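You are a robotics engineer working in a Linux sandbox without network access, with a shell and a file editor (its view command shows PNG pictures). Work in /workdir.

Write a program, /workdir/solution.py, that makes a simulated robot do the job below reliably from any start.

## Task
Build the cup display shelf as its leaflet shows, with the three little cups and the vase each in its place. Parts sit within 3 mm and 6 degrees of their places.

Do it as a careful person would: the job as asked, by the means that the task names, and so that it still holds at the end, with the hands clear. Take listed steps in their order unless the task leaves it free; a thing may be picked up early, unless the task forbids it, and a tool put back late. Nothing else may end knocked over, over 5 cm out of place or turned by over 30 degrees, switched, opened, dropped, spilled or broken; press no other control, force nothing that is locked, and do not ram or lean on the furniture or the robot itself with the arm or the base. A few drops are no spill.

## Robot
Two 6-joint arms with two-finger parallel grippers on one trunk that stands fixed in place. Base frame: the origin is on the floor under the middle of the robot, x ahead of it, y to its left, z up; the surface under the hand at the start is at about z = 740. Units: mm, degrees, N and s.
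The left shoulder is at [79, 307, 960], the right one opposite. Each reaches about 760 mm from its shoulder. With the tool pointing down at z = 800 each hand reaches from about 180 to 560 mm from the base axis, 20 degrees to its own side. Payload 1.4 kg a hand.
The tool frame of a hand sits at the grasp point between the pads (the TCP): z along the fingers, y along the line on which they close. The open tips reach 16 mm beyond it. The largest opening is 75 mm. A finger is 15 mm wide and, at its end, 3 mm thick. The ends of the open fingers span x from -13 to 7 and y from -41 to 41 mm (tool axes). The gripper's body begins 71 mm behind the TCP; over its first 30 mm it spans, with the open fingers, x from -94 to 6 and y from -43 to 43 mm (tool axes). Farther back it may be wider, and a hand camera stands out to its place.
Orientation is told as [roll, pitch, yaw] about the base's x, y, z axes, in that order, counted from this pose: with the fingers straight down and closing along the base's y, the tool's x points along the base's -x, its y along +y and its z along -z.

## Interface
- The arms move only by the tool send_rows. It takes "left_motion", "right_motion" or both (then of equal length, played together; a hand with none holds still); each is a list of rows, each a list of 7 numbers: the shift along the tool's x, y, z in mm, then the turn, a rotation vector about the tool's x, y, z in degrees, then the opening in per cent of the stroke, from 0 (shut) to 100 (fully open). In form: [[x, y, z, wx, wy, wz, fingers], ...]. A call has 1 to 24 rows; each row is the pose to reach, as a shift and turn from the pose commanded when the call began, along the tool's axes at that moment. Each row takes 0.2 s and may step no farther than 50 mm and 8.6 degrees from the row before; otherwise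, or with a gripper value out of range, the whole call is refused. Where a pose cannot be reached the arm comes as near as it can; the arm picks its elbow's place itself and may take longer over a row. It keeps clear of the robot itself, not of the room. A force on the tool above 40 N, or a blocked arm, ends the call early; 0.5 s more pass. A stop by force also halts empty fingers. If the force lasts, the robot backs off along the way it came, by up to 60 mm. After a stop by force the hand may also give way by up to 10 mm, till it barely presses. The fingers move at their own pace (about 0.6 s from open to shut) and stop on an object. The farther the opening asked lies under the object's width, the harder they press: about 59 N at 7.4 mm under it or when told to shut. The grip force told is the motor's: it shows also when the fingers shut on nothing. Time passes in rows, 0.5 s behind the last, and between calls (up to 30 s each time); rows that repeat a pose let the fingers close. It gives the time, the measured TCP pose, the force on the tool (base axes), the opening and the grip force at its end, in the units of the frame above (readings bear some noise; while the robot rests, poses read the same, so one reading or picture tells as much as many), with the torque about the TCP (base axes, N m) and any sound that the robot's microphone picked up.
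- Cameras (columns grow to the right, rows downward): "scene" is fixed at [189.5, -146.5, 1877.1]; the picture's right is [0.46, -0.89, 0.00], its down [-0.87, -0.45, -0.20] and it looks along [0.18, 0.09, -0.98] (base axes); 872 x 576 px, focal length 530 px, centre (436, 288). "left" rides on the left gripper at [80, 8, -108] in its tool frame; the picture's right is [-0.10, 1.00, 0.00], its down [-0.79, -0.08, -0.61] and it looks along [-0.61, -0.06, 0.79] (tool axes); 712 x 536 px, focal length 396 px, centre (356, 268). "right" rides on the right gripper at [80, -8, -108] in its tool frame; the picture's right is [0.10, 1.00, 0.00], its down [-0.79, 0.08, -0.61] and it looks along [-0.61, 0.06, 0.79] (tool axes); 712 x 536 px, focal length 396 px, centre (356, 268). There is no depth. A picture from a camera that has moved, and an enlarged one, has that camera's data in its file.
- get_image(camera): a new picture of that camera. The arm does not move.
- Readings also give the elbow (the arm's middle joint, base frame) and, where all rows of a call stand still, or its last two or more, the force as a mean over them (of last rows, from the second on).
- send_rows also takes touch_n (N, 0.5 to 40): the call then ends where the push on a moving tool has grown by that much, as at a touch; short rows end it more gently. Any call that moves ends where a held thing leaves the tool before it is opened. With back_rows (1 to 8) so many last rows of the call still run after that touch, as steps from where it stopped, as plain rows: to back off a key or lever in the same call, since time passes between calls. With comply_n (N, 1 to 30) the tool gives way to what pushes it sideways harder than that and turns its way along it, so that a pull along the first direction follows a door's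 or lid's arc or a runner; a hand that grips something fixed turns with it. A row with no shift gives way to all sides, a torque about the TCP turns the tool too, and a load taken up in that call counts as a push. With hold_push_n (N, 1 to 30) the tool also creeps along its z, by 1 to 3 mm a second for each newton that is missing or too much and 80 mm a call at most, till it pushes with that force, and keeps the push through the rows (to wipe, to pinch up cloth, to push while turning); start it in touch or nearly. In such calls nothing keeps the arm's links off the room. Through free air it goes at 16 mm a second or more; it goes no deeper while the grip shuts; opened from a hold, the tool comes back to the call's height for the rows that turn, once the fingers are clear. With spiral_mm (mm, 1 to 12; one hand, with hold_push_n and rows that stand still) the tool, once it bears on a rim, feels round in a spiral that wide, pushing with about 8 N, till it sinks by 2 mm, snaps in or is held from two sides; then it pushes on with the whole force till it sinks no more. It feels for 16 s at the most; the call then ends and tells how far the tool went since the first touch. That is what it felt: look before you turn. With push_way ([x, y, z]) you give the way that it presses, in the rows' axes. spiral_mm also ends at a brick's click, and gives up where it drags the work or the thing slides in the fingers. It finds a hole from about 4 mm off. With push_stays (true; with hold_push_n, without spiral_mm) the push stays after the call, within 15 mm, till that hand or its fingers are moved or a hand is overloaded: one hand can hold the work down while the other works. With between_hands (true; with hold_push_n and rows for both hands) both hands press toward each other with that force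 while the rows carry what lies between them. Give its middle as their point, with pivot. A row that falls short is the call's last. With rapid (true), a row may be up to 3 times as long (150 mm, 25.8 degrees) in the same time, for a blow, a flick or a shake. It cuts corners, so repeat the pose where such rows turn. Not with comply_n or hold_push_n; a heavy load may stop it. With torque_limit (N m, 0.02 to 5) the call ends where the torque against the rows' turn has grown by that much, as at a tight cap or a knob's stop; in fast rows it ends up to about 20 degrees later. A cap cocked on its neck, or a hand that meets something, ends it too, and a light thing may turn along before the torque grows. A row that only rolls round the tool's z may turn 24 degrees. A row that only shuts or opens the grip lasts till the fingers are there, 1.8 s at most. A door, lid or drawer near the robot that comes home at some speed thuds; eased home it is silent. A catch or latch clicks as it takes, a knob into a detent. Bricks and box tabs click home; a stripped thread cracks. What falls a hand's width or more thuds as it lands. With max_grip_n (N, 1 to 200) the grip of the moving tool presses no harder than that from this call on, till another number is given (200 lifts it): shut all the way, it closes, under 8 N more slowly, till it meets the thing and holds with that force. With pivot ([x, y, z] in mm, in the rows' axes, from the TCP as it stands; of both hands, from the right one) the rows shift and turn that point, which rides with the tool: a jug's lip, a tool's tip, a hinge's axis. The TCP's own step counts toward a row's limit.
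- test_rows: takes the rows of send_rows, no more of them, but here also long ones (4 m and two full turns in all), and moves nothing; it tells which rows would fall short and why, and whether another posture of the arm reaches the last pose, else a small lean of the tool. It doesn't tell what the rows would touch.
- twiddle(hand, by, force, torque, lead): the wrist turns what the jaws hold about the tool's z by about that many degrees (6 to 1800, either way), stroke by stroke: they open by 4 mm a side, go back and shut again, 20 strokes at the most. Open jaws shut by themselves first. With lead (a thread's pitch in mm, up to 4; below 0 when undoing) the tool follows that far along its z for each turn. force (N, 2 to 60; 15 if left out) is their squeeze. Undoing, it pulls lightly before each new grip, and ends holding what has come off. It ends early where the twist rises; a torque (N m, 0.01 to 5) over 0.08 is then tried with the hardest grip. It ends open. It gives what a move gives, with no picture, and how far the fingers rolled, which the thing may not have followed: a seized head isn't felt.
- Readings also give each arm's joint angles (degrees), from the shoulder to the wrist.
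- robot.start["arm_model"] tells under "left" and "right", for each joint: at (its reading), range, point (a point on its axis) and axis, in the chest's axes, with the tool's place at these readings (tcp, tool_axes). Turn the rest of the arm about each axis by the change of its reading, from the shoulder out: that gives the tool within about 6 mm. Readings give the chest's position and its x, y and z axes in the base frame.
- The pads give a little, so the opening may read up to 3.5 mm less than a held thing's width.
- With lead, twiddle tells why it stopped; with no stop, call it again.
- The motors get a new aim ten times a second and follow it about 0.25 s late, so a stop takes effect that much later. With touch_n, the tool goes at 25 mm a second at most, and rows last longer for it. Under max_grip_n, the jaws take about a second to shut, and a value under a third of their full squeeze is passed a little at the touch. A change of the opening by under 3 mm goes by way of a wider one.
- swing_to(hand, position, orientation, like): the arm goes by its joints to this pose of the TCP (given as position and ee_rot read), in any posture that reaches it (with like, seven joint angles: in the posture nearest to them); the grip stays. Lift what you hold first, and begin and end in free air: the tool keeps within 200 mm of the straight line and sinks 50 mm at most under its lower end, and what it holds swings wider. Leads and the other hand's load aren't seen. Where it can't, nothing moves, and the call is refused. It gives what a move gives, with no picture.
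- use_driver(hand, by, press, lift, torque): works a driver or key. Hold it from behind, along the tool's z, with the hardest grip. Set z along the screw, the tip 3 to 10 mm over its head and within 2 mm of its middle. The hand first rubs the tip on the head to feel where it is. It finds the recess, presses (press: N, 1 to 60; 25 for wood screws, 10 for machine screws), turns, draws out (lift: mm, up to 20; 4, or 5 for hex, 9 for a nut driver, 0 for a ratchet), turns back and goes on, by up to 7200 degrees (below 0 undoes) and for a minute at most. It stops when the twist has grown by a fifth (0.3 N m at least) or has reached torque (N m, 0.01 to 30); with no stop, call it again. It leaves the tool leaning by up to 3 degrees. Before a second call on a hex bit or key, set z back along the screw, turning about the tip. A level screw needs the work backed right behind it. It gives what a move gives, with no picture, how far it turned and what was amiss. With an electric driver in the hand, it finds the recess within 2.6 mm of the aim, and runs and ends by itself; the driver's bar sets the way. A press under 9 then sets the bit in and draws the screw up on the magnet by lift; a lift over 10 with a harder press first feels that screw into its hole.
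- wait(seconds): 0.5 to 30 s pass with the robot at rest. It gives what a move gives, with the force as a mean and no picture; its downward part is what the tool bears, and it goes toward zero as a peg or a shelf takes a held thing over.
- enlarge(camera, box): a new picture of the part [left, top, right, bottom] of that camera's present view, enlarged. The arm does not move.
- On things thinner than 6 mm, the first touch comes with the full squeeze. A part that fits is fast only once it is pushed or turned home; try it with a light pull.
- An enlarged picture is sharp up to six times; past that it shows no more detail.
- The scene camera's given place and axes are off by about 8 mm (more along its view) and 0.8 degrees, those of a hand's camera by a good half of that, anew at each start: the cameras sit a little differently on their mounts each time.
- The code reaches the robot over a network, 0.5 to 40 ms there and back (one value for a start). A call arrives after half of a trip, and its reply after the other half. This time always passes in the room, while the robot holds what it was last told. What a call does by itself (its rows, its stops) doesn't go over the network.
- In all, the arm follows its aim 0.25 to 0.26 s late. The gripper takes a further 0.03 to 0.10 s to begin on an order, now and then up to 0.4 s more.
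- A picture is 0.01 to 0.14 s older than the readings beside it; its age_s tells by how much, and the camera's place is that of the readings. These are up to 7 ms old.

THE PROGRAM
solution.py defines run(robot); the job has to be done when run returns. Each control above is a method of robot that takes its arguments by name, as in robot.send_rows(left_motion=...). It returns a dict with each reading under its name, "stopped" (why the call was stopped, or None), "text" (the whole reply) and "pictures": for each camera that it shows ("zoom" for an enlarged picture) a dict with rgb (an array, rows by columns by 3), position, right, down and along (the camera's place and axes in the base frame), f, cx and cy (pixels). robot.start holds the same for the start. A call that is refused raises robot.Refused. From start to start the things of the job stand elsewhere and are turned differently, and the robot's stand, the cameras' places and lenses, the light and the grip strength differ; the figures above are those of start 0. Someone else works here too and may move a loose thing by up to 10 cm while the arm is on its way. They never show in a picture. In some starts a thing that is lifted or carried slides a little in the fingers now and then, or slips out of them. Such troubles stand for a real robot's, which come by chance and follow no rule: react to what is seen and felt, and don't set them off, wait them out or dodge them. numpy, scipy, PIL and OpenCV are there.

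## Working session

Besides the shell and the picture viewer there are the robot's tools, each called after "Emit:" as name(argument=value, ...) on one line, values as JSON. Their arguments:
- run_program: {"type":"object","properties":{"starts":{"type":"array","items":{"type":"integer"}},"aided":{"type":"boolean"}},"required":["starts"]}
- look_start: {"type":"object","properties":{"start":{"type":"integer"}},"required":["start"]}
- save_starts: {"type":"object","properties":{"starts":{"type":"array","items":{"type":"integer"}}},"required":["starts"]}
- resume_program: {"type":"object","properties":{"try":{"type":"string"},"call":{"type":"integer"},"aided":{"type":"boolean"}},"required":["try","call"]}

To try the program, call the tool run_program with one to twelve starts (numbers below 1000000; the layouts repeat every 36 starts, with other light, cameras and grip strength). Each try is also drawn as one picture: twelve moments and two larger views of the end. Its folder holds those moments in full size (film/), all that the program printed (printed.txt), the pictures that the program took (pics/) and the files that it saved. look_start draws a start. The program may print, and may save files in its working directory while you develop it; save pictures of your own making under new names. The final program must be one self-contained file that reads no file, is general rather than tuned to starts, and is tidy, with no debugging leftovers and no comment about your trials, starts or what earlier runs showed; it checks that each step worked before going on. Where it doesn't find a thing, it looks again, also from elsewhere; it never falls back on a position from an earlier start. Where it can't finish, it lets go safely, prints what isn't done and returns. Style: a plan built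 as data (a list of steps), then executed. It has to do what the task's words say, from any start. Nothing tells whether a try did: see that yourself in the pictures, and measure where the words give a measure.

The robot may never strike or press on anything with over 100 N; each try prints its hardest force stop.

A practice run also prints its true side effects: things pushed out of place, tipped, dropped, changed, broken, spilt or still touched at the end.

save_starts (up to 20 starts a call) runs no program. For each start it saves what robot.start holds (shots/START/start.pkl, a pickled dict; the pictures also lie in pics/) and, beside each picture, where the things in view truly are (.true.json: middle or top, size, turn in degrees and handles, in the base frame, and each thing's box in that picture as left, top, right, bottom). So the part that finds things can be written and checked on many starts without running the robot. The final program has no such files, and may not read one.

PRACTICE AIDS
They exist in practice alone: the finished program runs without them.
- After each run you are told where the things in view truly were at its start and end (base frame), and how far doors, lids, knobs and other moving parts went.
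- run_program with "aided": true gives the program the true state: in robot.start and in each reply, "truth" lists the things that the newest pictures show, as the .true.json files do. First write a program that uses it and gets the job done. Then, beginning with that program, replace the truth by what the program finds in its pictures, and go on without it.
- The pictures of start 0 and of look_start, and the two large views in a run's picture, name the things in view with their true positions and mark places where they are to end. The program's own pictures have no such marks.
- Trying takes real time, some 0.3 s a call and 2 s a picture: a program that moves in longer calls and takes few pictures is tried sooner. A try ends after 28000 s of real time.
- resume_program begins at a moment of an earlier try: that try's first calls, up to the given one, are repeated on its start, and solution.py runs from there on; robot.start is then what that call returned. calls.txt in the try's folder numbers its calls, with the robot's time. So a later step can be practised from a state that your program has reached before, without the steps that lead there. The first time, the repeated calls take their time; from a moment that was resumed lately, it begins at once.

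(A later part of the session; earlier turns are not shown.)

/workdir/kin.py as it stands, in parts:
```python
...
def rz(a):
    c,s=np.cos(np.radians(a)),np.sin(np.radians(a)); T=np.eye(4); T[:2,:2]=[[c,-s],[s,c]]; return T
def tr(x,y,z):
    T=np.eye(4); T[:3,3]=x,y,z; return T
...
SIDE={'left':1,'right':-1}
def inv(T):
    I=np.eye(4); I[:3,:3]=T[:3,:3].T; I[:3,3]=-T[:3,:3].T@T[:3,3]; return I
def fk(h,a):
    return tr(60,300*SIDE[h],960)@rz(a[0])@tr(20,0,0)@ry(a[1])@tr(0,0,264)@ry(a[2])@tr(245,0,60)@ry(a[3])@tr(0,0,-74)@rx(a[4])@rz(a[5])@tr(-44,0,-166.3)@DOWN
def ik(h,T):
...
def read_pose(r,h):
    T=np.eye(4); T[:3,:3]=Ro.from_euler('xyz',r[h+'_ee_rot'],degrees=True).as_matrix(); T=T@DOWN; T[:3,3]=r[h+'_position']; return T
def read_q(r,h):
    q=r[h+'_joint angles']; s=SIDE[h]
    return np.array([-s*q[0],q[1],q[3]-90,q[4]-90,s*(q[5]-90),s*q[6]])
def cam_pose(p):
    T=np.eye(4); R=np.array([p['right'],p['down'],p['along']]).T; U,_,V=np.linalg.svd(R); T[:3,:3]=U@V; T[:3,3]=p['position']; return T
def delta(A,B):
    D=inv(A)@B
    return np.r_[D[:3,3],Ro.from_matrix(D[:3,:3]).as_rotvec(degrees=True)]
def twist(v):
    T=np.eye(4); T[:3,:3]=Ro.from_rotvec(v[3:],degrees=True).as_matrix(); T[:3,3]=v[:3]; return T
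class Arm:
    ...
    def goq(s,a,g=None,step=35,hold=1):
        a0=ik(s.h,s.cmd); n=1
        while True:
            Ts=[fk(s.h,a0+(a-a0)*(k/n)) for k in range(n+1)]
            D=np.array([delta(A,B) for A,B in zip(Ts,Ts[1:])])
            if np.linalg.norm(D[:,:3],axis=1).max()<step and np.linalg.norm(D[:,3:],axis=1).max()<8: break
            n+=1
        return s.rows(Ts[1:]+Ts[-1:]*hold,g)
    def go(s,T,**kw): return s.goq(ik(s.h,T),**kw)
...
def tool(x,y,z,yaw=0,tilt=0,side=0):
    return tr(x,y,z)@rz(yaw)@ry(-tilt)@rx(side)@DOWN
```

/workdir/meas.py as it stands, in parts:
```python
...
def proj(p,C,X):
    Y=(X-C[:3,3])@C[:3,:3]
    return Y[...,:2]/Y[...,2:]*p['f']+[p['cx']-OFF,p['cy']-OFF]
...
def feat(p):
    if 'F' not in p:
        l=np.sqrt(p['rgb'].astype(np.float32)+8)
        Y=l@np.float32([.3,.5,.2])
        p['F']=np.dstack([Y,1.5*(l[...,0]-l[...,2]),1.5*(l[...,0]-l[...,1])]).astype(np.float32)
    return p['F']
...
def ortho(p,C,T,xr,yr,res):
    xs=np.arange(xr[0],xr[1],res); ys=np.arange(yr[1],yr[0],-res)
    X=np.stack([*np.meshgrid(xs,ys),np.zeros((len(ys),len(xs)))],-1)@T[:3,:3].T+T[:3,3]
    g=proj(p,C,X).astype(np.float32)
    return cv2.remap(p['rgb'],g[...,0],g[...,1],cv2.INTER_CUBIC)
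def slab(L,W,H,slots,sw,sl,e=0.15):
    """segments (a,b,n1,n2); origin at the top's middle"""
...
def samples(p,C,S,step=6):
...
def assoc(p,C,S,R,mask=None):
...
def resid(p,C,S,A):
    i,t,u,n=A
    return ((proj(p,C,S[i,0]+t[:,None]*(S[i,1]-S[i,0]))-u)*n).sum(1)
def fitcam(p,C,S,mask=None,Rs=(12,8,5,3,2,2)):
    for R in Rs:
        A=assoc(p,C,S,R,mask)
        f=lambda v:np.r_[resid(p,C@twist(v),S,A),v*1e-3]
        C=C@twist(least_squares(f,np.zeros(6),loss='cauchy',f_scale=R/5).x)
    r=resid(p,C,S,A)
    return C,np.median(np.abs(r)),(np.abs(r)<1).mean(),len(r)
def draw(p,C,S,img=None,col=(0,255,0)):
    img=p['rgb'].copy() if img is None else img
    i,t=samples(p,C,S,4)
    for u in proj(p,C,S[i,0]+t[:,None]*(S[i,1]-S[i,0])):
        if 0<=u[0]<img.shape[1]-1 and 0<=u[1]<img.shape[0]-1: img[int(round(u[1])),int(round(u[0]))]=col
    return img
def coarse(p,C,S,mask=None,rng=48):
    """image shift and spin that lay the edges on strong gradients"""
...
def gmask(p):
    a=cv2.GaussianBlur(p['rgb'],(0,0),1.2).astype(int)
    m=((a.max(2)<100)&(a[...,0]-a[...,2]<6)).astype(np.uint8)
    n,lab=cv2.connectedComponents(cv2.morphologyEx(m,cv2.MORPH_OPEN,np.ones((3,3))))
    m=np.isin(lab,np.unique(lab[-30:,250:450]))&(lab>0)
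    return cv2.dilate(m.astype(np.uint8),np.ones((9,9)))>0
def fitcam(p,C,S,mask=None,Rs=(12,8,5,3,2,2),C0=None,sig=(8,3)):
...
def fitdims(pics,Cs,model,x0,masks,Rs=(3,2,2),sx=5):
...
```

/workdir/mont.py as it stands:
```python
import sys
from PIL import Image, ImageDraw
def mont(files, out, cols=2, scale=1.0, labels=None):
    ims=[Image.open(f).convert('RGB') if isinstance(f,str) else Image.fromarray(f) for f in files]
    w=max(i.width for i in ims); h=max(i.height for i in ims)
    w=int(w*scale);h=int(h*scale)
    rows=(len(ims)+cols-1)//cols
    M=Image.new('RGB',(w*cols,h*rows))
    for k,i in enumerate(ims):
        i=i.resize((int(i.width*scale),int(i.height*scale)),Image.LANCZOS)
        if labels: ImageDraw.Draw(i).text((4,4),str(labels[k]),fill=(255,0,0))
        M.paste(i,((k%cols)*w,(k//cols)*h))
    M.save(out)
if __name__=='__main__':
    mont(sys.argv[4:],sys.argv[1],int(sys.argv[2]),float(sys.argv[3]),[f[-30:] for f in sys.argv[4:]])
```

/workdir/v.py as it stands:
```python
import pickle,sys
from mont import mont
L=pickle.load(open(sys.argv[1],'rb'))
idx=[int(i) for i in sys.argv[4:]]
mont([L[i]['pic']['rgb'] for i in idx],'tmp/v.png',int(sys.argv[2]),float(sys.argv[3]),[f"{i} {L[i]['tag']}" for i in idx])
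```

View /workdir/tmp/v.png

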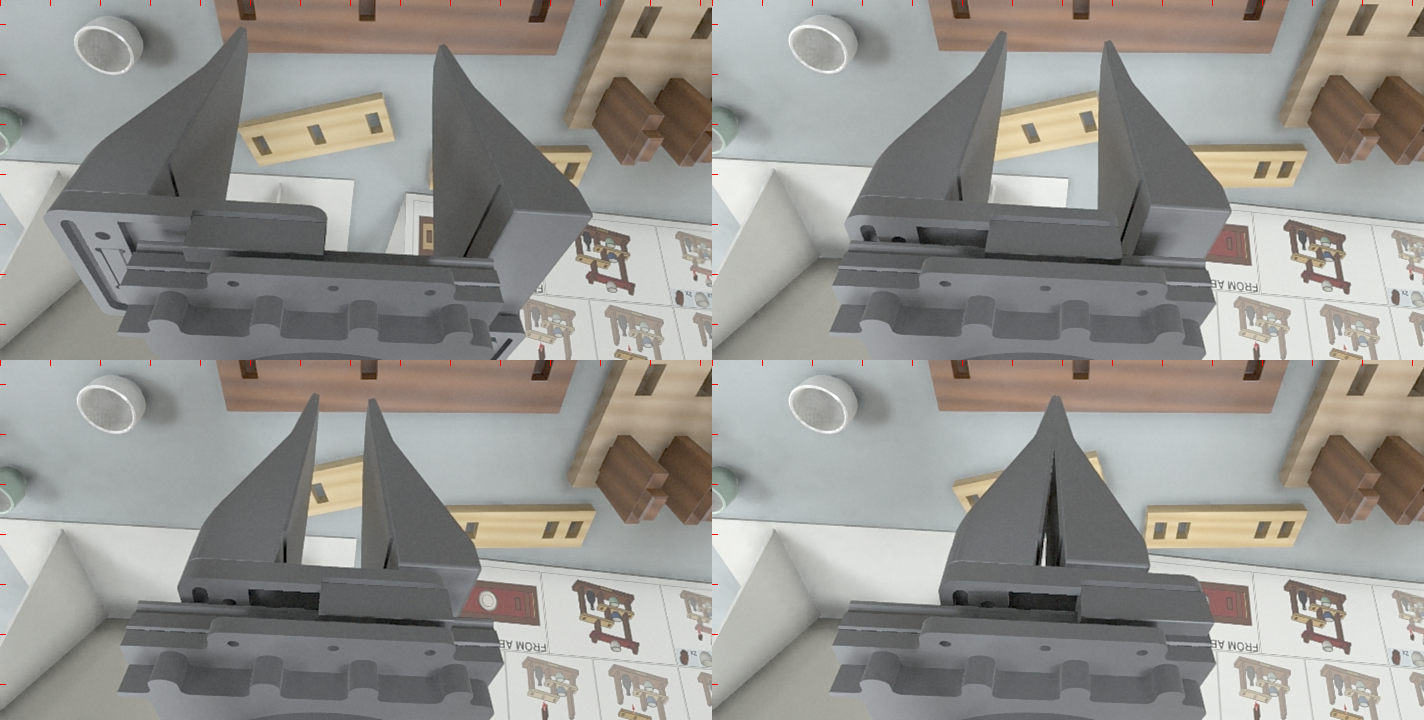

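```bash
cd /workdir; python3 - <<'EOF'
import pickle,cv2
from meas import *
from mont import mont
L=pickle.load(open('runs/004_start3/log.pkl','rb'))
for k in list(range(0,41,2)):
    l=L[k];h=l['h']
    M=inv(read_pose(l['last'],h))@cam_pose(l['pic']); print(k,h,M[:3,3],Ro.from_matrix(M[:3,:3]).as_rotvec(degrees=True),l['pic']['age_s'], (fk(h,read_q(l['last'],h))-read_pose(l['last'],h))[:3,3])
EOF
cat > solution.py <<'EOF'
import sys; sys.path.insert(0,'/workdir')
from kin import *
import pickle, os, time
def run(robot):
    log=[]
    A={h:Arm(robot,h) for h in SIDE}
    def snap(h,tag,box=None):
        r=robot.get_image(camera=h) if box is None else robot.enlarge(camera=h,box=box)
        p=r['pictures'][h if box is None else 'zoom']
        a=A.get(h,A['left'])
        log.append(dict(h=h,tag=tag,box=box,pic=p,r={k:v for k,v in r.items() if k!='pictures'},last={k:v for k,v in a.r.items() if k!='pictures'},cmd=a.cmd))
    # right hand held up as a specimen, left camera looks at it from several sides
    A['right'].go(tool(330,-20,930,0,0),hold=3)
    for T in [tool(300,230,900,-90,40),tool(230,230,950,-60,30),tool(400,230,930,-110,35)]:
        print(ik('left',T)); A['left'].go(T,hold=3); snap('left','spec'); log[-1]['other']=read_pose(A['left'].r,'right')
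    A['left'].go(tool(300,230,900,-90,40),hold=3)
    A['right'].go(tool(330,-20,930,90,0),hold=3); snap('left','spec');log[-1]['other']=read_pose(A['right'].r,'right')
    A['right'].go(tool(330,-60,930,0,0),hold=3)
    A['left'].go(tool(280,330,960,-90,55),hold=3); snap('left','spec');log[-1]['other']=read_pose(A['left'].r,'right')
    snap('scene','scene')
    A['left'].go(tool(300,440,1000))
    A['right'].go(tool(335,-20,927,0,0),hold=3)
    q0=ik('right',A['right'].cmd)
    for j in range(6):
        for s in (1,-1):
            q=q0.copy(); q[j]+=5*s
            if j==1: q[j]=q0[j]+4*s
            A['right'].goq(q,hold=0); A['right'].goq(q0,hold=4); snap('right',f'hyst {j} {s}')
    pickle.dump(log,open('log.pkl','wb'))
EOF
```

```text
0 right [  78.21   -6.89 -105.53] [-30.58 -27.68  81.12] 0.081 [-0.02 -0.14 -0.33]
2 right [  77.67   -6.87 -105.86] [-30.53 -27.68  81.11] 0.097 [ 0.15  0.35 -0.27]
4 right [  77.13   -7.87 -106.04] [-30.59 -27.66  81.1 ] 0.09 [ 0.25 -0.17  0.07]
6 right [  77.95   -7.1  -106.35] [-30.56 -27.64  81.1 ] 0.094 [-0.1   0.49  0.5 ]
8 right [  77.17   -7.37 -105.39] [-30.64 -27.64  81.09] 0.079 [-0.18 -0.26 -0.17]
10 right [  78.31   -6.92 -105.86] [-30.52 -27.72  81.06] 0.088 [-0.31 -0.23  0.21]
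12 right [  78.42   -6.84 -106.03] [-30.56 -27.69  81.1 ] 0.093 [-0.16 -0.42 -0.05]
14 right [  78.37   -7.01 -106.09] [-30.58 -27.67  81.05] 0.075 [-0.05 -0.16  0.19]
16 right [  77.71   -6.48 -106.07] [-30.54 -27.71  81.13] 0.099 [ 0.06 -0.2   0.24]
18 right [  77.24   -6.98 -105.86] [-30.59 -27.73  81.09] 0.083 [ 0.07  0.09 -0.  ]
20 right [  77.5    -6.9  -106.05] [-30.53 -27.67  81.08] 0.077 [0.24 0.08 0.07]
22 right [  77.98   -6.96 -106.08] [-30.57 -27.66  81.12] 0.085 [0.31 0.22 0.44]
24 left [  80.07    7.79 -108.47] [-28.42 -31.42  91.71] 0.093 [-0.27  0.15  0.02]
26 left [  79.56    7.34 -108.57] [-28.47 -31.31  91.71] 0.101 [-0.    0.09  0.14]
28 left [  79.73    8.2  -108.36] [-28.4  -31.33  91.71] 0.106 [ 0.07  0.06 -0.26]
30 left [  79.93    7.66 -108.85] [-28.34 -31.38  91.77] 0.092 [ 0.17 -0.14  0.51]
32 left [  80.29    7.76 -108.35] [-28.39 -31.43  91.75] 0.077 [ 0.31 -0.03  0.1 ]
34 left [  79.68    8.17 -108.29] [-28.44 -31.37  91.71] 0.096 [-0.48 -0.14 -0.03]
36 left [  80.17    7.92 -108.58] [-28.44 -31.4   91.72] 0.082 [ 0.05 -0.04  0.24]
38 left [  79.69    7.33 -108.38] [-28.46 -31.43  91.72] 0.096 [ 0.24 -0.06 -0.07]
40 left [  80.55    7.64 -108.17] [-28.4  -31.37  91.68] 0.105 [-0.15 -0.11  0.14]
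```

Emit:
run_program(starts=[3])

```text
start 3: the program ran to its end; ended at 55 s after 52 calls; force stops 0; side effects: none; picture: runs/005_start3/film.png
truly, at the start (base frame, mm): shelf plinth middle [381.0, 5.0, 751.0], turned -86.0 degrees; short upright middle [374.0, 362.0, 783.0], turned -87.0 degrees; short upright middle [377.0, 312.0, 783.0], turned -87.0 degrees; tall upright middle [454.0, 367.0, 817.0], turned -87.0 degrees; short upright middle [459.0, 267.0, 783.0], turned -87.0 degrees; tall upright middle [457.0, 317.0, 817.0], turned -87.0 degrees; short upright middle [462.0, 217.0, 783.0], turned -87.0 degrees; four-slot board middle [567.0, 155.0, 746.0], turned -84.0 degrees; three-slot board middle [530.0, -53.0, 746.0], turned -71.0 degrees; long top board middle [327.0, -277.0, 746.0], turned 113.0 degrees; end crest middle [507.0, 431.0, 760.0], turned 78.0 degrees; end crest middle [282.0, 316.0, 760.0], turned 179.0 degrees; thimble cup middle [543.0, -373.0, 756.0], turned 46.0 degrees; little vase middle [448.0, -403.0, 781.0], turned -37.0 degrees; thimble cup middle [271.0, -109.0, 756.0], turned 163.0 degrees; thimble cup middle [434.0, -226.0, 756.0], turned 91.0 degrees
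truly, at the end (base frame, mm): shelf plinth middle [381.0, 5.0, 751.0], turned -86.0 degrees; short upright middle [374.0, 362.0, 783.0], turned -87.0 degrees; short upright middle [377.0, 312.0, 783.0], turned -87.0 degrees; tall upright middle [454.0, 367.0, 817.0], turned -87.0 degrees; short upright middle [459.0, 267.0, 783.0], turned -87.0 degrees; tall upright middle [457.0, 317.0, 817.0], turned -87.0 degrees; short upright middle [462.0, 217.0, 783.0], turned -87.0 degrees; four-slot board middle [567.0, 155.0, 746.0], turned -84.0 degrees; three-slot board middle [530.0, -53.0, 746.0], turned -71.0 degrees; long top board middle [327.0, -277.0, 746.0], turned 113.0 degrees; end crest middle [507.0, 431.0, 760.0], turned 78.0 degrees; end crest middle [282.0, 316.0, 760.0], turned 179.0 degrees; thimble cup middle [543.0, -373.0, 756.0], turned 46.0 degrees; little vase middle [448.0, -403.0, 781.0], turned -37.0 degrees; thimble cup middle [271.0, -109.0, 756.0], turned 163.0 degrees; thimble cup middle [434.0, -226.0, 756.0], turned 91.0 degrees
[  0.76  -2.87  38.51 -35.   -40.   -90.99]
[-11.87 -34.11  46.4  -33.36 -21.86 -44.02]
[  -2.26   23.82   -1.46  -10.31  -33.11 -111.33]
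```

```bash
cd /workdir; ls runs; python3 v.py runs/005_start3/log.pkl 2 1 0 2 3 4
```

```text
001_start0
003_start3
004_start3
005_start3
```

View /workdir/tmp/v.png

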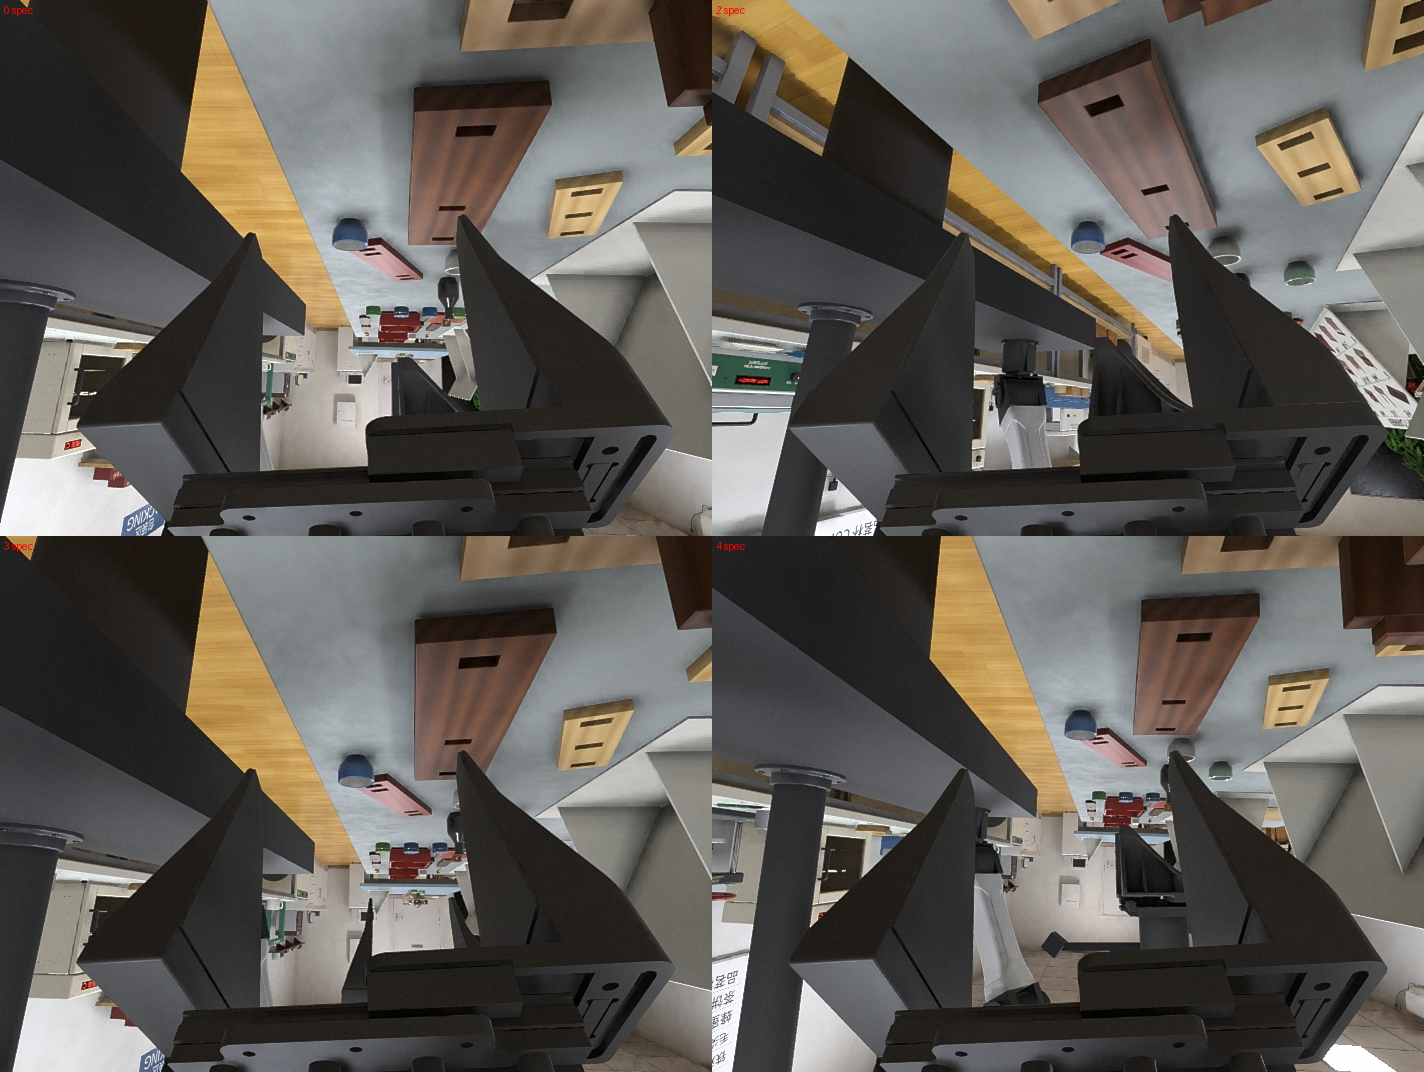

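```bash
cd /workdir; cat > t2.py <<'EOF'
from meas import *
from mont import mont
L=pickle.load(open('runs/005_start3/log.pkl','rb'))
P=tr(381,5,762)@rz(-86)
S=slab(280,88,19,[-115,20,115],13,27)
M=twist([78,-7,-106,-30.57,-27.68,81.1])
old=pickle.load(open('tmp/c2.pkl','rb'))
L0=pickle.load(open('runs/004_start3/log.pkl','rb'))
E=inv(cam_pose(L0[0]['pic']))@old[0]
for k in range(6,18):
    p=L[k]['pic'];m=gmask(p); C0=cam_pose(p)
    C,*st=fitcam(p,inv(P)@C0@E,S,m,(8,6,4,3,2,2),sig=(8,3)); C=P@C
    q=ik('right',C0@inv(M))
    print(L[k]['tag'],st,delta(C0,C),ik('right',C@inv(M))-q,q-ik('right',L[k]['cmd']))
EOF
python3 t2.py
```

```text
hyst 0 1 [0.1, 1.0, 250] [  2.01   7.54 -12.28   1.24  -2.52   0.61] [-0.04  0.42 -3.35  4.89 -0.57 -1.99] [-0.24 -1.06  0.67 -0.36  0.2   0.41]
hyst 0 -1 [0.12, 1.0, 203] [  2.47   6.51 -13.09   1.3   -2.37   0.37] [ 0.18  0.35 -3.22  4.89 -0.55 -1.93] [ 0.33 -0.77  0.13 -0.29  0.08  0.13]
hyst 1 1 [0.13, 1.0, 232] [  3.56   6.46 -11.87   1.31  -2.49   0.39] [ 0.23  0.7  -3.55  4.93 -0.6  -2.06] [ 0.32  1.58 -0.04 -0.03  0.11  0.16]
hyst 1 -1 [0.13, 0.98, 250] [  2.25   6.66 -13.05   1.32  -2.32   0.44] [ 0.13  0.33 -3.18  4.85 -0.47 -1.9 ] [ 0.32 -0.69 -0.09 -0.14  0.06  0.18]
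hyst 2 1 [0.12, 1.0, 246] [  3.44   6.64 -12.8    1.32  -2.42   0.37] [ 0.26  0.58 -3.54  5.03 -0.57 -2.04] [ 0.23 -0.7   0.95 -0.18  0.12  0.19]
hyst 2 -1 [0.12, 1.0, 194] [  2.59   6.52 -13.12   1.34  -2.34   0.35] [ 0.2   0.42 -3.32  4.96 -0.52 -1.91] [ 0.23 -0.69 -0.74  0.02  0.09  0.15]
hyst 3 1 [0.12, 1.0, 246] [  2.92   6.4  -13.17   1.38  -2.42   0.34] [ 0.24  0.51 -3.43  5.05 -0.56 -2.  ] [ 0.24 -0.68 -0.69  0.64  0.07  0.14]
hyst 3 -1 [0.12, 1.0, 206] [  2.84   5.68 -13.08   1.14  -2.38   0.39] [ 0.28  0.16 -2.88  4.62 -0.64 -2.05] [ 0.24 -0.64 -0.28 -0.72  0.06  0.14]
hyst 4 1 [0.15, 0.99, 207] [  3.23   6.57 -13.07   1.32  -2.35   0.38] [ 0.25  0.48 -3.42  4.97 -0.52 -1.98] [ 0.19 -0.67 -0.11 -0.51  0.36  0.15]
hyst 4 -1 [0.13, 1.0, 206] [  2.26   5.92 -12.7    1.18  -2.28   0.33] [ 0.22  0.22 -2.91  4.6  -0.59 -1.9 ] [ 0.15 -0.67 -0.05 -0.45 -0.6   0.17]
hyst 5 1 [0.13, 1.0, 199] [  2.55   6.53 -12.77   1.26  -2.31   0.35] [ 0.2   0.39 -3.25  4.82 -0.56 -1.91] [ 0.2  -0.65 -0.01 -0.31 -0.47  0.68]
hyst 5 -1 [0.12, 1.0, 207] [  3.21   5.35 -12.87   0.99  -2.49   0.45] [ 0.34  0.14 -2.82  4.51 -0.74 -2.25] [ 0.18 -0.59 -0.11 -0.18 -0.45 -0.83]
```

```bash
cd /workdir; cat > t3.py <<'EOF'
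from meas import *
from mont import mont
L=pickle.load(open('runs/004_start3/log.pkl','rb'))
NOM={'right':twist([79.3,-7.8,-108.5,-30.58,-27.72,81.06]),'left':twist([79.6,7.9,-108.5,-28.44,-31.38,91.75])}
p=L[11]['pic'];C=NOM['right']
def tri(u75,u0):
    f=lambda X:np.r_[proj(p,C,X+[0,37.5,0])-u75,proj(p,C,X)-u0]
    o=least_squares(f,np.zeros(3));return o.x,o.fun
for a,b in [((441,221),(345,212)),((471,266),(362,256)),((560,351),(418,337)),((592,390),(436,385)),((514,385),(353,382))]: print(tri(np.array(a),np.array(b)))
# silhouette by differencing is not possible; threshold the dark gripper and match rows along epipolar lines
def sil(p):
    a=cv2.GaussianBlur(p['rgb'],(0,0),.7).astype(float)
    return a
ims=[]
for k in (11,13):
    a=(255*(L[k]['pic']['rgb']/255.)**0.5).astype(np.uint8)
    x0=400 if k==11 else 350
    ims.append(cv2.resize(a[200:440,x0:x0+210],None,fx=3,fy=3,interpolation=cv2.INTER_CUBIC))
mont(ims,'tmp/v.png',2)
EOF
python3 t3.py
```

```text
(array([ 2.91, -4.34, 24.65]), array([ 0.03, -0.36, -0.03,  0.35]))
(array([ 1.2 ,  2.07, -0.92]), array([ 0.05, -0.66, -0.05,  0.65]))
(array([  5.14,  15.43, -39.99]), array([ 0.15, -2.2 , -0.15,  2.16]))
(array([  4.36,  18.3 , -52.37]), array([-0.14,  2.29,  0.14, -2.24]))
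(array([  4.62,  -0.97, -52.83]), array([-0.21,  3.45,  0.21, -3.36]))
```

View /workdir/tmp/v.png

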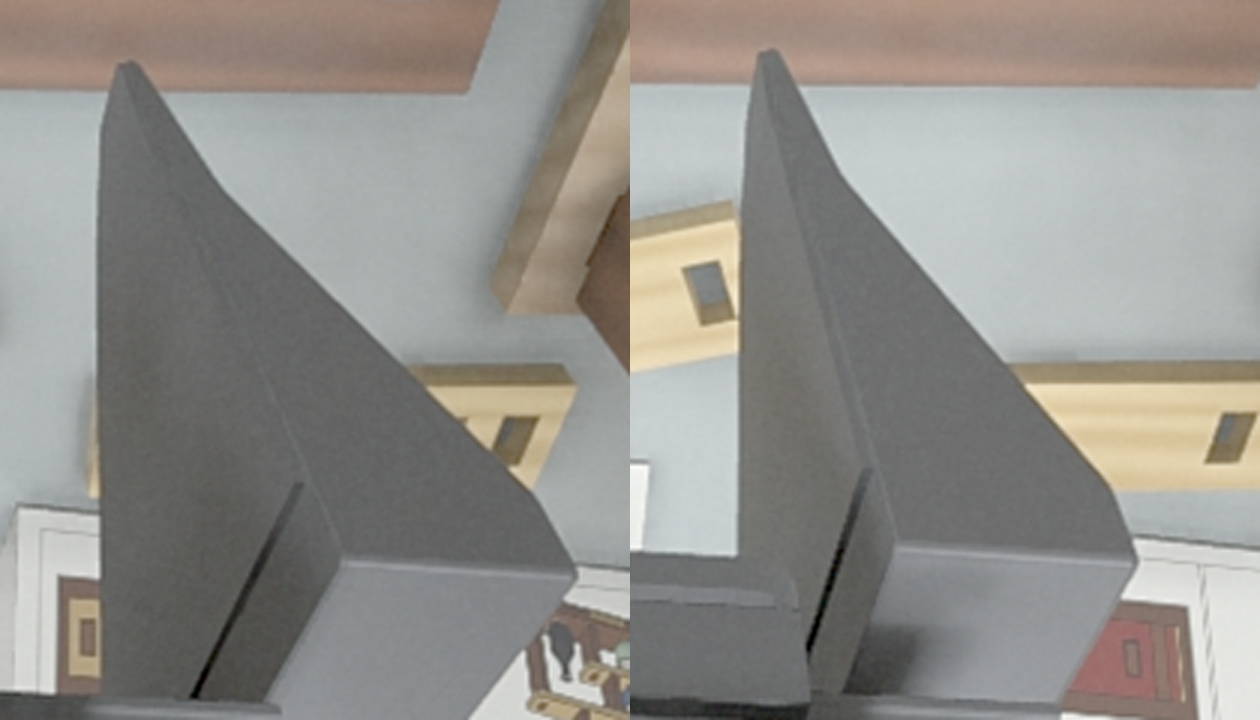

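```bash
cd /workdir; cat > t3.py <<'EOF'
from meas import *
from mont import mont
L=pickle.load(open('runs/004_start3/log.pkl','rb'))
NOM={'right':twist([79.3,-7.8,-108.5,-30.58,-27.72,81.06]),'left':twist([79.6,7.9,-108.5,-28.44,-31.38,91.75])}
def finger(x,w):
    O=x[:12].reshape(4,3); I=x[12:24].reshape(4,3); B=x[24:27]
    S=[]
    for s in (1,-1):
        f=lambda P:(np.array(P)+[0,w/2,0])*[1,s,1]
        ex=np.array([1.,0,-1])
        for i in range(3): S.append([f(O[i]),f(O[i+1]),ex,ex])
        if w>30:
            for i in range(3): S.append([f(I[i]),f(I[i+1]),ex,ex])
        S.append([f(O[0]+[0,0,0]),f(I[0]),ex*0,ex*0])
        if s==sidefree: S.append([f(O[3]),f(B),ex,ex])
    return np.array(S)
d=np.array([1,4.6,-8.4])
O=np.array([[2.9,-2.6,23],[1.2,2.07,-.9],[5.1,15.4,-40],[4.4,18.3,-52.4]])+d
p=L[11]['pic']; C=tr(*d)@NOM['right']
def ony(u,y):
    r=C[:3,:3]@np.r_[(np.array(u)-[355.5,267.5])/p['f'],1]; return C[:3,3]+r*(y-C[1,3])/r[1]-[0,37.5,0]
I=np.array([ony(u,37.5+y) for u,y in [((438.5,224),0),((433.5,243),0.2),((432.5,300),1),((433.5,400),2)]])
print(O,I)
x0=np.r_[O.ravel(),I.ravel(),O[3]+[-30,0,0]]
data=[]
for k,w in ((11,75),(12,L[12]['last']['right_grip_width']),(13,38.1),(14,19.0),(15,0),(0,75),(7,75)): data.append((('3','right'),L[k]['pic'],w))
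for k in (23,31,37): data.append((('3','left'),L[k]['pic'],75))
given={}
for s in range(18):
    D=pickle.load(open(f'shots/{s}/start.pkl','rb'))
    for h in SIDE:
        data.append(((str(s),h),D['pictures'][h],75)); given[(str(s),h)]=inv(read_pose(D,h))@cam_pose(D['pictures'][h])
def model(x,key,w):
    global sidefree
    sidefree=1 if key[1]=='right' else -1
    return finger(x,w)
Cs={}
for key,p,w in data:
    if key in Cs: continue
    S=model(x0,key,w); C=NOM[key[1]]
    F=cv2.GaussianBlur(feat(p),(0,0),1.5); gx=cv2.Sobel(F,-1,1,0)/8; gy=cv2.Sobel(F,-1,0,1)/8
    i,t=samples(p,C,S,8); X=S[i,0]+t[:,None]*(S[i,1]-S[i,0]); uv=proj(p,C,X); dd=proj(p,C,X+(S[i,1]-S[i,0])*1e-3)-uv; dd/=np.linalg.norm(dd,axis=1)[:,None]
    G=np.stack(np.meshgrid(*[np.arange(-12,12.1,.75)]*3),-1).reshape(-1,3)
    u=proj(p,C,X[None]-G[:,None]).round().astype(int); u[...,0]=u[...,0].clip(0,711);u[...,1]=u[...,1].clip(0,535)
    s=np.minimum(np.linalg.norm(gx[u[...,1],u[...,0]]*dd[:,1:]-gy[u[...,1],u[...,0]]*dd[:,:1],axis=2),0.5).sum(1)
    C=tr(*G[s.argmax()])@C
    Cs[key],*st=fitcam(p,C,S,None,(5,4,3),sig=(3,.3))
keys=list(Cs); x=x0.copy()
from scipy.sparse import lil_matrix
for R in (4,3,2,2):
    As=[assoc(p,Cs[key],model(x,key,w),R) for key,p,w in data]
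    def f(v):
        cs={k:Cs[k]@twist(u) for k,u in zip(keys,v[27:].reshape(-1,6))}
        r=[resid(p,cs[key],model(v[:27],key,w),A)/0.4 for (key,p,w),A in zip(data,As)]
        return np.concatenate(r+[delta(NOM[k[1]],cs[k])/[4,4,4,.4,.4,.4]*.5 for k in keys]+[(v[:27]-x0)/6])
    n=sum(len(A[0]) for A in As)
    v=np.r_[x,np.zeros(6*len(keys))]
    for it in range(3):
        r0=f(v); J=np.zeros((len(r0),len(v)))
        for j in range(27): e=np.zeros(len(v)); e[j]=1e-3; J[:,j]=(f(v+e)-r0)/1e-3
        own=np.concatenate([np.full(len(A[0]),keys.index(d[0])) for d,A in zip(data,As)]+[np.repeat(np.arange(len(keys)),6),np.full(27,-1)])
        for j in range(6):
            e=np.zeros(len(v)); e[27+j::6]=1e-3; g=(f(v+e)-r0)/1e-3; ok=own>=0; J[np.where(ok)[0],27+j+6*own[ok]]=g[ok]
        w=np.ones(len(r0)); w[:n]=0.2/(1+r0[:n]**2)
        v=v-np.linalg.solve(J.T@(J*w[:,None]),J.T@(w*r0))
    x=v[:27]; Cs={k:Cs[k]@twist(u) for k,u in zip(keys,v[27:].reshape(-1,6))}
    print(np.median(np.abs(f(np.r_[x,np.zeros(6*len(keys))])[:n]))*.4)
print(x.reshape(-1,3))
D=np.array([np.r_[Cs[k][:3,3]-NOM[k[1]][:3,3],delta(NOM[k[1]],Cs[k])[3:],given[k][:3,3]-NOM[k[1]][:3,3]] for k in keys])
for k,dd in zip(keys[:14],D): print(k,dd)
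print(D.mean(0),D.std(0),np.abs(D).max(0))
pickle.dump((x,Cs),open('tmp/finger.pkl','wb'))
mont([draw(p,Cs[key],model(x,key,w))[180:480] for key,p,w in [data[i] for i in (0,2,4,10,11,14)]],'tmp/v.png',2)
EOF
time python3 t3.py
```

```text
[[  3.9    2.    14.6 ]
 [  2.2    6.67  -9.3 ]
 [  6.1   20.   -48.4 ]
 [  5.4   22.9  -60.8 ]] [[  1.59   0.    17.48]
 [ -7.93   0.2   18.11]
 [-24.86   1.     2.03]
 [-48.98   2.   -28.07]]
0.1487802955114702
0.131778295820695
0.1268579345073938
0.12719884390957945
[[  4.04   2.48  14.69]
 [  3.49   7.53 -10.72]
 [  3.38  23.16 -47.56]
 [  6.5   22.77 -62.54]
 [  1.55  -0.04  16.  ]
 [ -7.15  -0.12  15.69]
 [-19.73  -0.11   1.58]
 [-47.63   1.82 -29.3 ]
 [-24.6   23.49 -62.23]]
('3', 'right') [ 1.38  3.65 -9.75 -0.15  0.4  -0.05 -0.76  0.77  2.57]
('3', 'left') [-0.3   0.93 -0.94  0.08 -0.36  0.1   0.66 -0.31  0.21]
('0', 'left') [-5.99 -3.04  4.25  0.29 -0.41  0.18 -0.07 -0.11  0.1 ]
('0', 'right') [ 0.15 -2.91 -2.53 -0.49  0.23  0.48 -0.28  0.03 -0.02]
('1', 'left') [ 3.95  4.12 -4.94 -0.12 -0.39 -0.22 -0.38  0.16 -0.01]
('1', 'right') [-4.88 -1.68  8.89  0.    0.13  0.02 -0.47 -0.35 -0.42]
('2', 'left') [-3.86  2.26 -5.04  0.03 -0.62  0.01  0.33  0.54 -0.43]
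('2', 'right') [-2.05 -0.2   3.76  0.31  0.42 -0.12 -0.08  0.8  -0.06]
('4', 'left') [ 6.69  0.64 -2.27 -0.26 -0.46  0.29 -0.1   0.49  0.1 ]
('4', 'right') [-1.97  1.75 10.09  0.07  0.46 -0.4  -0.16 -0.05  0.05]
('5', 'left') [-5.07 -2.67  8.14  0.15 -0.12  0.    0.54  0.07 -0.14]
('5', 'right') [-2.13 -1.88  0.54  0.55  0.17  0.08  0.95  0.48  0.09]
('6', 'left') [ 1.85  0.84 -2.3  -0.2  -0.47 -0.1   0.23 -0.79  0.34]
('6', 'right') [ 1.7   0.54 -3.98  0.14  0.33 -0.08  0.54 -0.83 -0.32]
[-0.35  0.12  0.46 -0.02 -0.05  0.03  0.02 -0.01  0.12] [4.46 3.05 5.52 0.26 0.35 0.22 0.51 0.54 0.57] [ 9.41  7.7  14.17  0.55  0.62  0.58  1.15  1.37  2.57]
real	0m26.231s
user	0m21.935s
sys	0m3.418s
```

View /workdir/tmp/v.png

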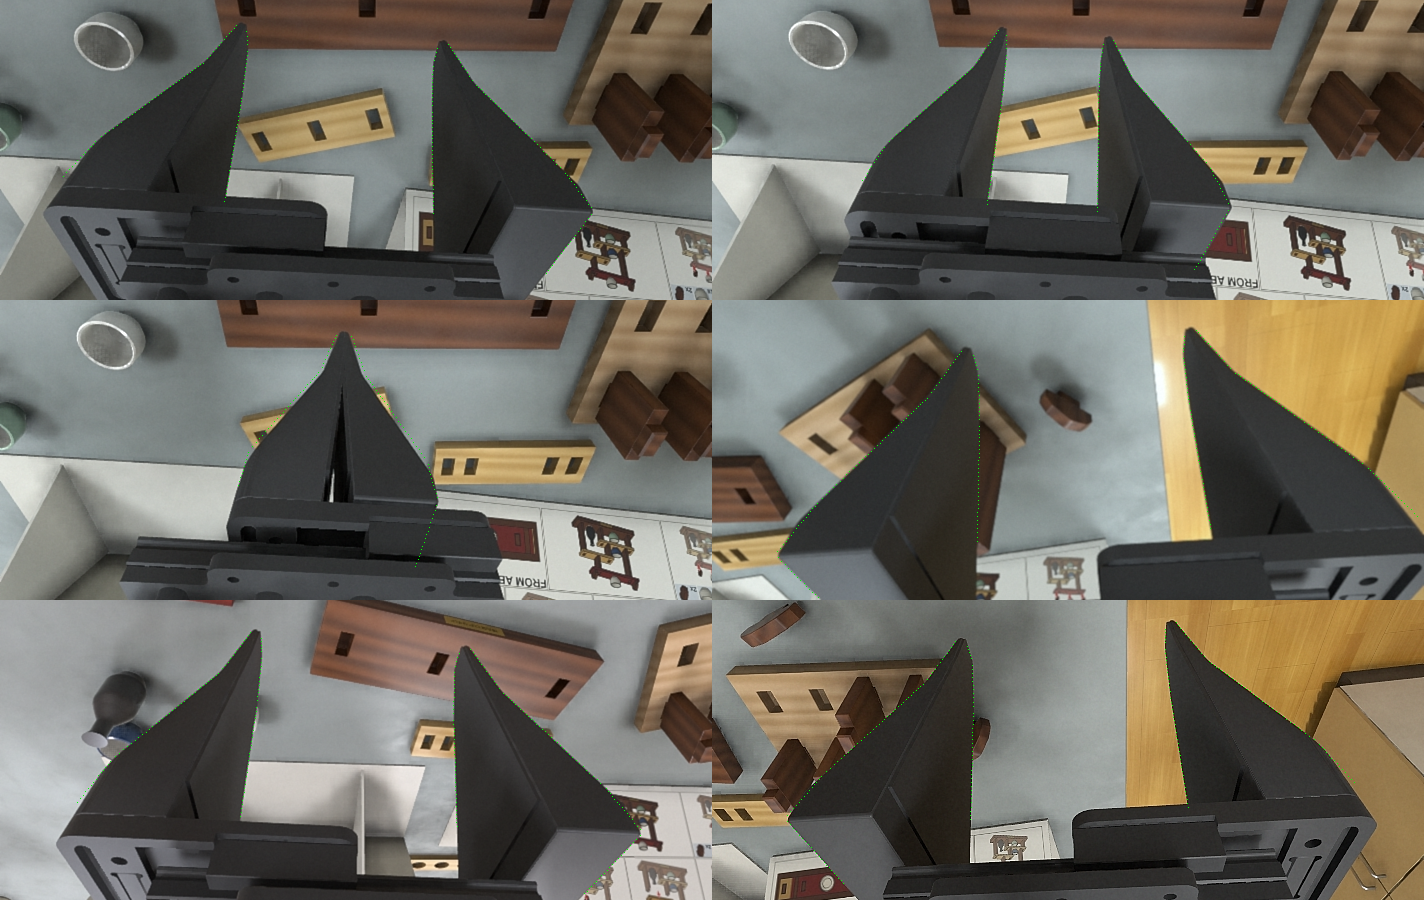

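```bash
cd /workdir
cat > t4.py <<'EOF'
from meas import *
from mont import mont
L=pickle.load(open('runs/004_start3/log.pkl','rb'))
ims=[]
def go(P,ks,S0,model,x0,xr):
    Cs=[];ps=[];ms=[]
    for k in ks:
        p=L[k]['pic'];m=gmask(p);C0=inv(P)@cam_pose(p)
        C=coarse(p,C0,S0,m,60); C,*st=fitcam(p,C,S0,m,(8,6,4,3,2,2)); print(k,st,delta(C0,C))
        Cs.append(C);ps.append(p);ms.append(m)
    x,Cs=fitdims(ps,Cs,model,x0,ms,(4,3,2,2))
    ims.append(ortho(ps[0],Cs[0],np.eye(4),(-120,120),(-xr,xr),0.25))
    for p,C in zip(ps,Cs): print(fitcam(p,C,model(x),gmask(p),(2,))[1:])
go(tr(530,-53,752)@rz(-71),[16,3,2],slab(150,56,12,[-60,0,60],13,27),lambda x:slab(150,x[0],x[1],x[4:],x[2],x[3]),[56,12,13,27,-60,0,60],35)
go(tr(567,155,752)@rz(-84),[29,30],slab(165,56,12,[-67.5,-43,43,67.5],13,27),lambda x:slab(165,x[0],x[1],x[4:],x[2],x[3]),[56,12,13,27,-67.5,-43,43,67.5],35)
go(tr(327,-277,752)@rz(113),[17,18],slab(219,56,12,[-94.5,-72.5,72.5,94.5],13,27),lambda x:slab(219,x[0],x[1],x[4:],x[2],x[3]),[56,12,13,27,-94.5,-72.5,72.5,94.5],35)
mont(ims,'tmp/v.png',1)
import json
for s in (1,7):
    print([t for t in json.load(open(f'shots/{s}/pics/000_scene.true.json'))['things'] if t['name'].startswith('slot')])
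print([t for t in json.load(open(f'shots/2/pics/000_scene.true.json'))['things'] if t['name'].startswith('end')])
EOF
python3 t4.py
```

```text
16 [0.2, 1.0, 159] [  1.68   8.16 -15.07   2.95  -0.98   2.16]
3 [0.17, 1.0, 199] [  2.45   1.02 -17.23   1.81   0.32   3.68]
2 [0.2, 1.0, 95] [  0.3    7.22 -13.96   2.66  -1.2    2.44]
[ 55.95  11.14  12.76  26.58 -59.81  -0.02  59.96] 0.045901083203864726
[ 55.93  11.15  12.77  26.58 -59.8   -0.02  59.95] 0.05166090055939866
[ 55.94  11.14  12.77  26.58 -59.8   -0.02  59.96] 0.05254223376795851
[ 55.94  11.14  12.77  26.58 -59.8   -0.02  59.96] 0.05244053170404747
(0.06, 1.0, 157)
(0.06, 1.0, 200)
(0.06, 1.0, 94)
29 [0.15, 0.96, 129] [-0.63  9.73 -4.15  4.52  1.99 -1.41]
30 [0.24, 0.87, 469] [-1.58  8.4  -3.79  4.31  2.11 -1.24]
[ 55.29  12.09  12.93  26.6  -67.52 -42.65  42.29  67.34] 0.10181184165393789
[ 55.28  12.1   12.92  26.61 -67.53 -42.65  42.28  67.35] 0.11149770279300351
[ 55.28  12.1   12.92  26.61 -67.53 -42.65  42.29  67.35] 0.10947332622134558
[ 55.28  12.1   12.92  26.61 -67.53 -42.65  42.28  67.35] 0.11051154982599112
(0.13, 0.98, 128)
(0.12, 1.0, 467)
17 [0.26, 0.92, 207] [  2.98  14.87 -13.3    3.03   0.08   1.56]
18 [0.19, 0.91, 174] [11.87  6.28 -8.46  1.14 -0.72  2.39]
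[ 56.02  10.36  12.42  26.35 -95.54 -72.9   72.46  95.72] 0.08678963440460762
[ 55.04  12.18  12.46  26.02 -95.49 -72.85  72.56  95.67] 0.10856450672174961
[ 56.03  10.32  12.43  26.36 -95.49 -72.81  72.48  95.73] 0.08284145391238742
[ 55.14  11.97  12.49  26.11 -95.43 -72.78  72.57  95.66] 0.0974950061845331
(0.09, 1.0, 206)
(0.13, 0.97, 173)
[{'name': 'slotted parts holder', 'centre': [367.0, 267.0, 748.0], 'size': [200.0, 150.0, 16.0], 'yaw': -85.0, 'tilt': 0, 'foot_top_z': [740.0, 756.0], 'box': [299, 353, 410, 448]}]
[{'name': 'slotted parts holder', 'centre': [550.0, 184.0, 748.0], 'size': [200.0, 150.0, 16.0], 'yaw': -86.0, 'tilt': 0, 'foot_top_z': [740.0, 756.0], 'box': [255, 397, 415, 557]}]
[{'name': 'end crest', 'centre': [368.0, 150.0, 760.0], 'size': [12.0, 56.0, 40.0], 'yaw': -160.0, 'tilt': 0, 'foot_top_z': [740.0, 780.0], 'box': [276, 244, 301, 265]}, {'name': 'end crest', 'centre': [531.0, 284.0, 762.0], 'size': [12.0, 56.0, 40.0], 'yaw': 46.0, 'tilt': 15, 'foot_top_z': [738.0, 786.0], 'box': [321, 193, 330, 204]}]
```

View /workdir/tmp/v.png

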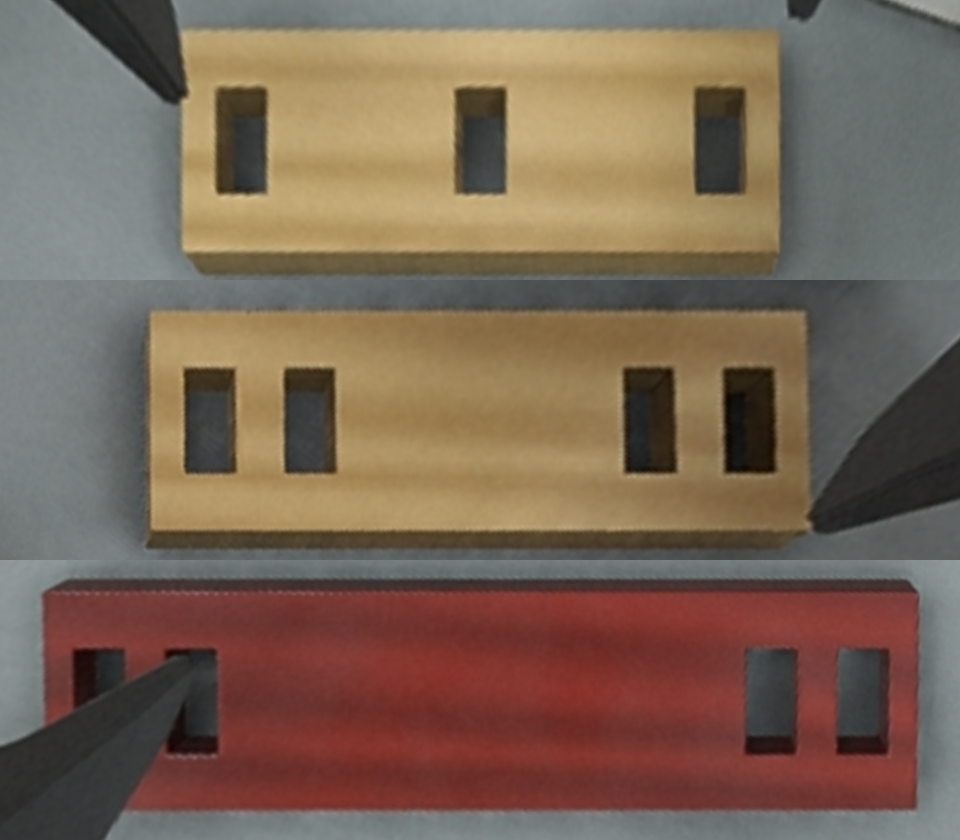

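```bash
cd /workdir; cat > solution.py <<'EOF'
import sys; sys.path.insert(0,'/workdir')
from kin import *
import pickle, os, time
def run(robot):
    log=[]
    A={h:Arm(robot,h) for h in SIDE}
    def snap(h,tag,box=None):
        r=robot.get_image(camera=h) if box is None else robot.enlarge(camera=h,box=[int(b) for b in box])
        p=r['pictures'][h if box is None else 'zoom']
        a=A.get(h,A['left'])
        log.append(dict(h=h,tag=tag,box=box,pic=p,r={k:v for k,v in r.items() if k!='pictures'},last={k:v for k,v in a.r.items() if k!='pictures'},cmd=a.cmd))
        return p
    def px(p,X):
        Y=(np.array(X)-p['position'])@cam_pose(p)[:3,:3]; return Y[:2]/Y[2]*p['f']+[p['cx'],p['cy']]
    def around(p,X,w):
        u=px(p,X); H,W=p['rgb'].shape[:2]; hh=w*H/W
        u=np.clip(u,[w,hh],[W-w,H-hh]); return [u[0]-w,u[1]-hh,u[0]+w,u[1]+hh]
    sc=robot.start['pictures']['scene']
    if sc['position'][2]>2000:
        for box in [[228,10,468,190],[340,50,462,130],[292,118,372,172],[362,125,450,185],[236,85,356,150]]: snap('scene','leaf',box)
        A['left'].go(tool(470,200,900,0,35),hold=3); p=snap('left','leaf')
        for b in [[240,240,480,420],[260,60,500,240]]: snap('left','leaf',b)
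        A['left'].go(tool(300,440,1000))
        A['right'].go(tool(330,-300,950,0,0))
        A['right'].go(tool(330,-403,850,0,40),hold=3); p=snap('right','vase'); snap('right','vase',around(p,[448,-403,775],110))
        A['right'].go(tool(330,-300,950,0,0))
    else:
        for yaw in (0,-90,60):
            A['left'].go(tool(330,250,980,yaw,0),hold=3); snap('scene',f'g{yaw}',around(sc,[330,250,1080],300))
        A['left'].go(tool(300,150,1000,0,0),hold=3)
        snap('scene','crest',around(sc,[348,360,760],72)); snap('scene','rack',around(sc,[520,340,800],200))
    pickle.dump(log,open('log.pkl','wb'))
EOF
```

```text
(no output)
```

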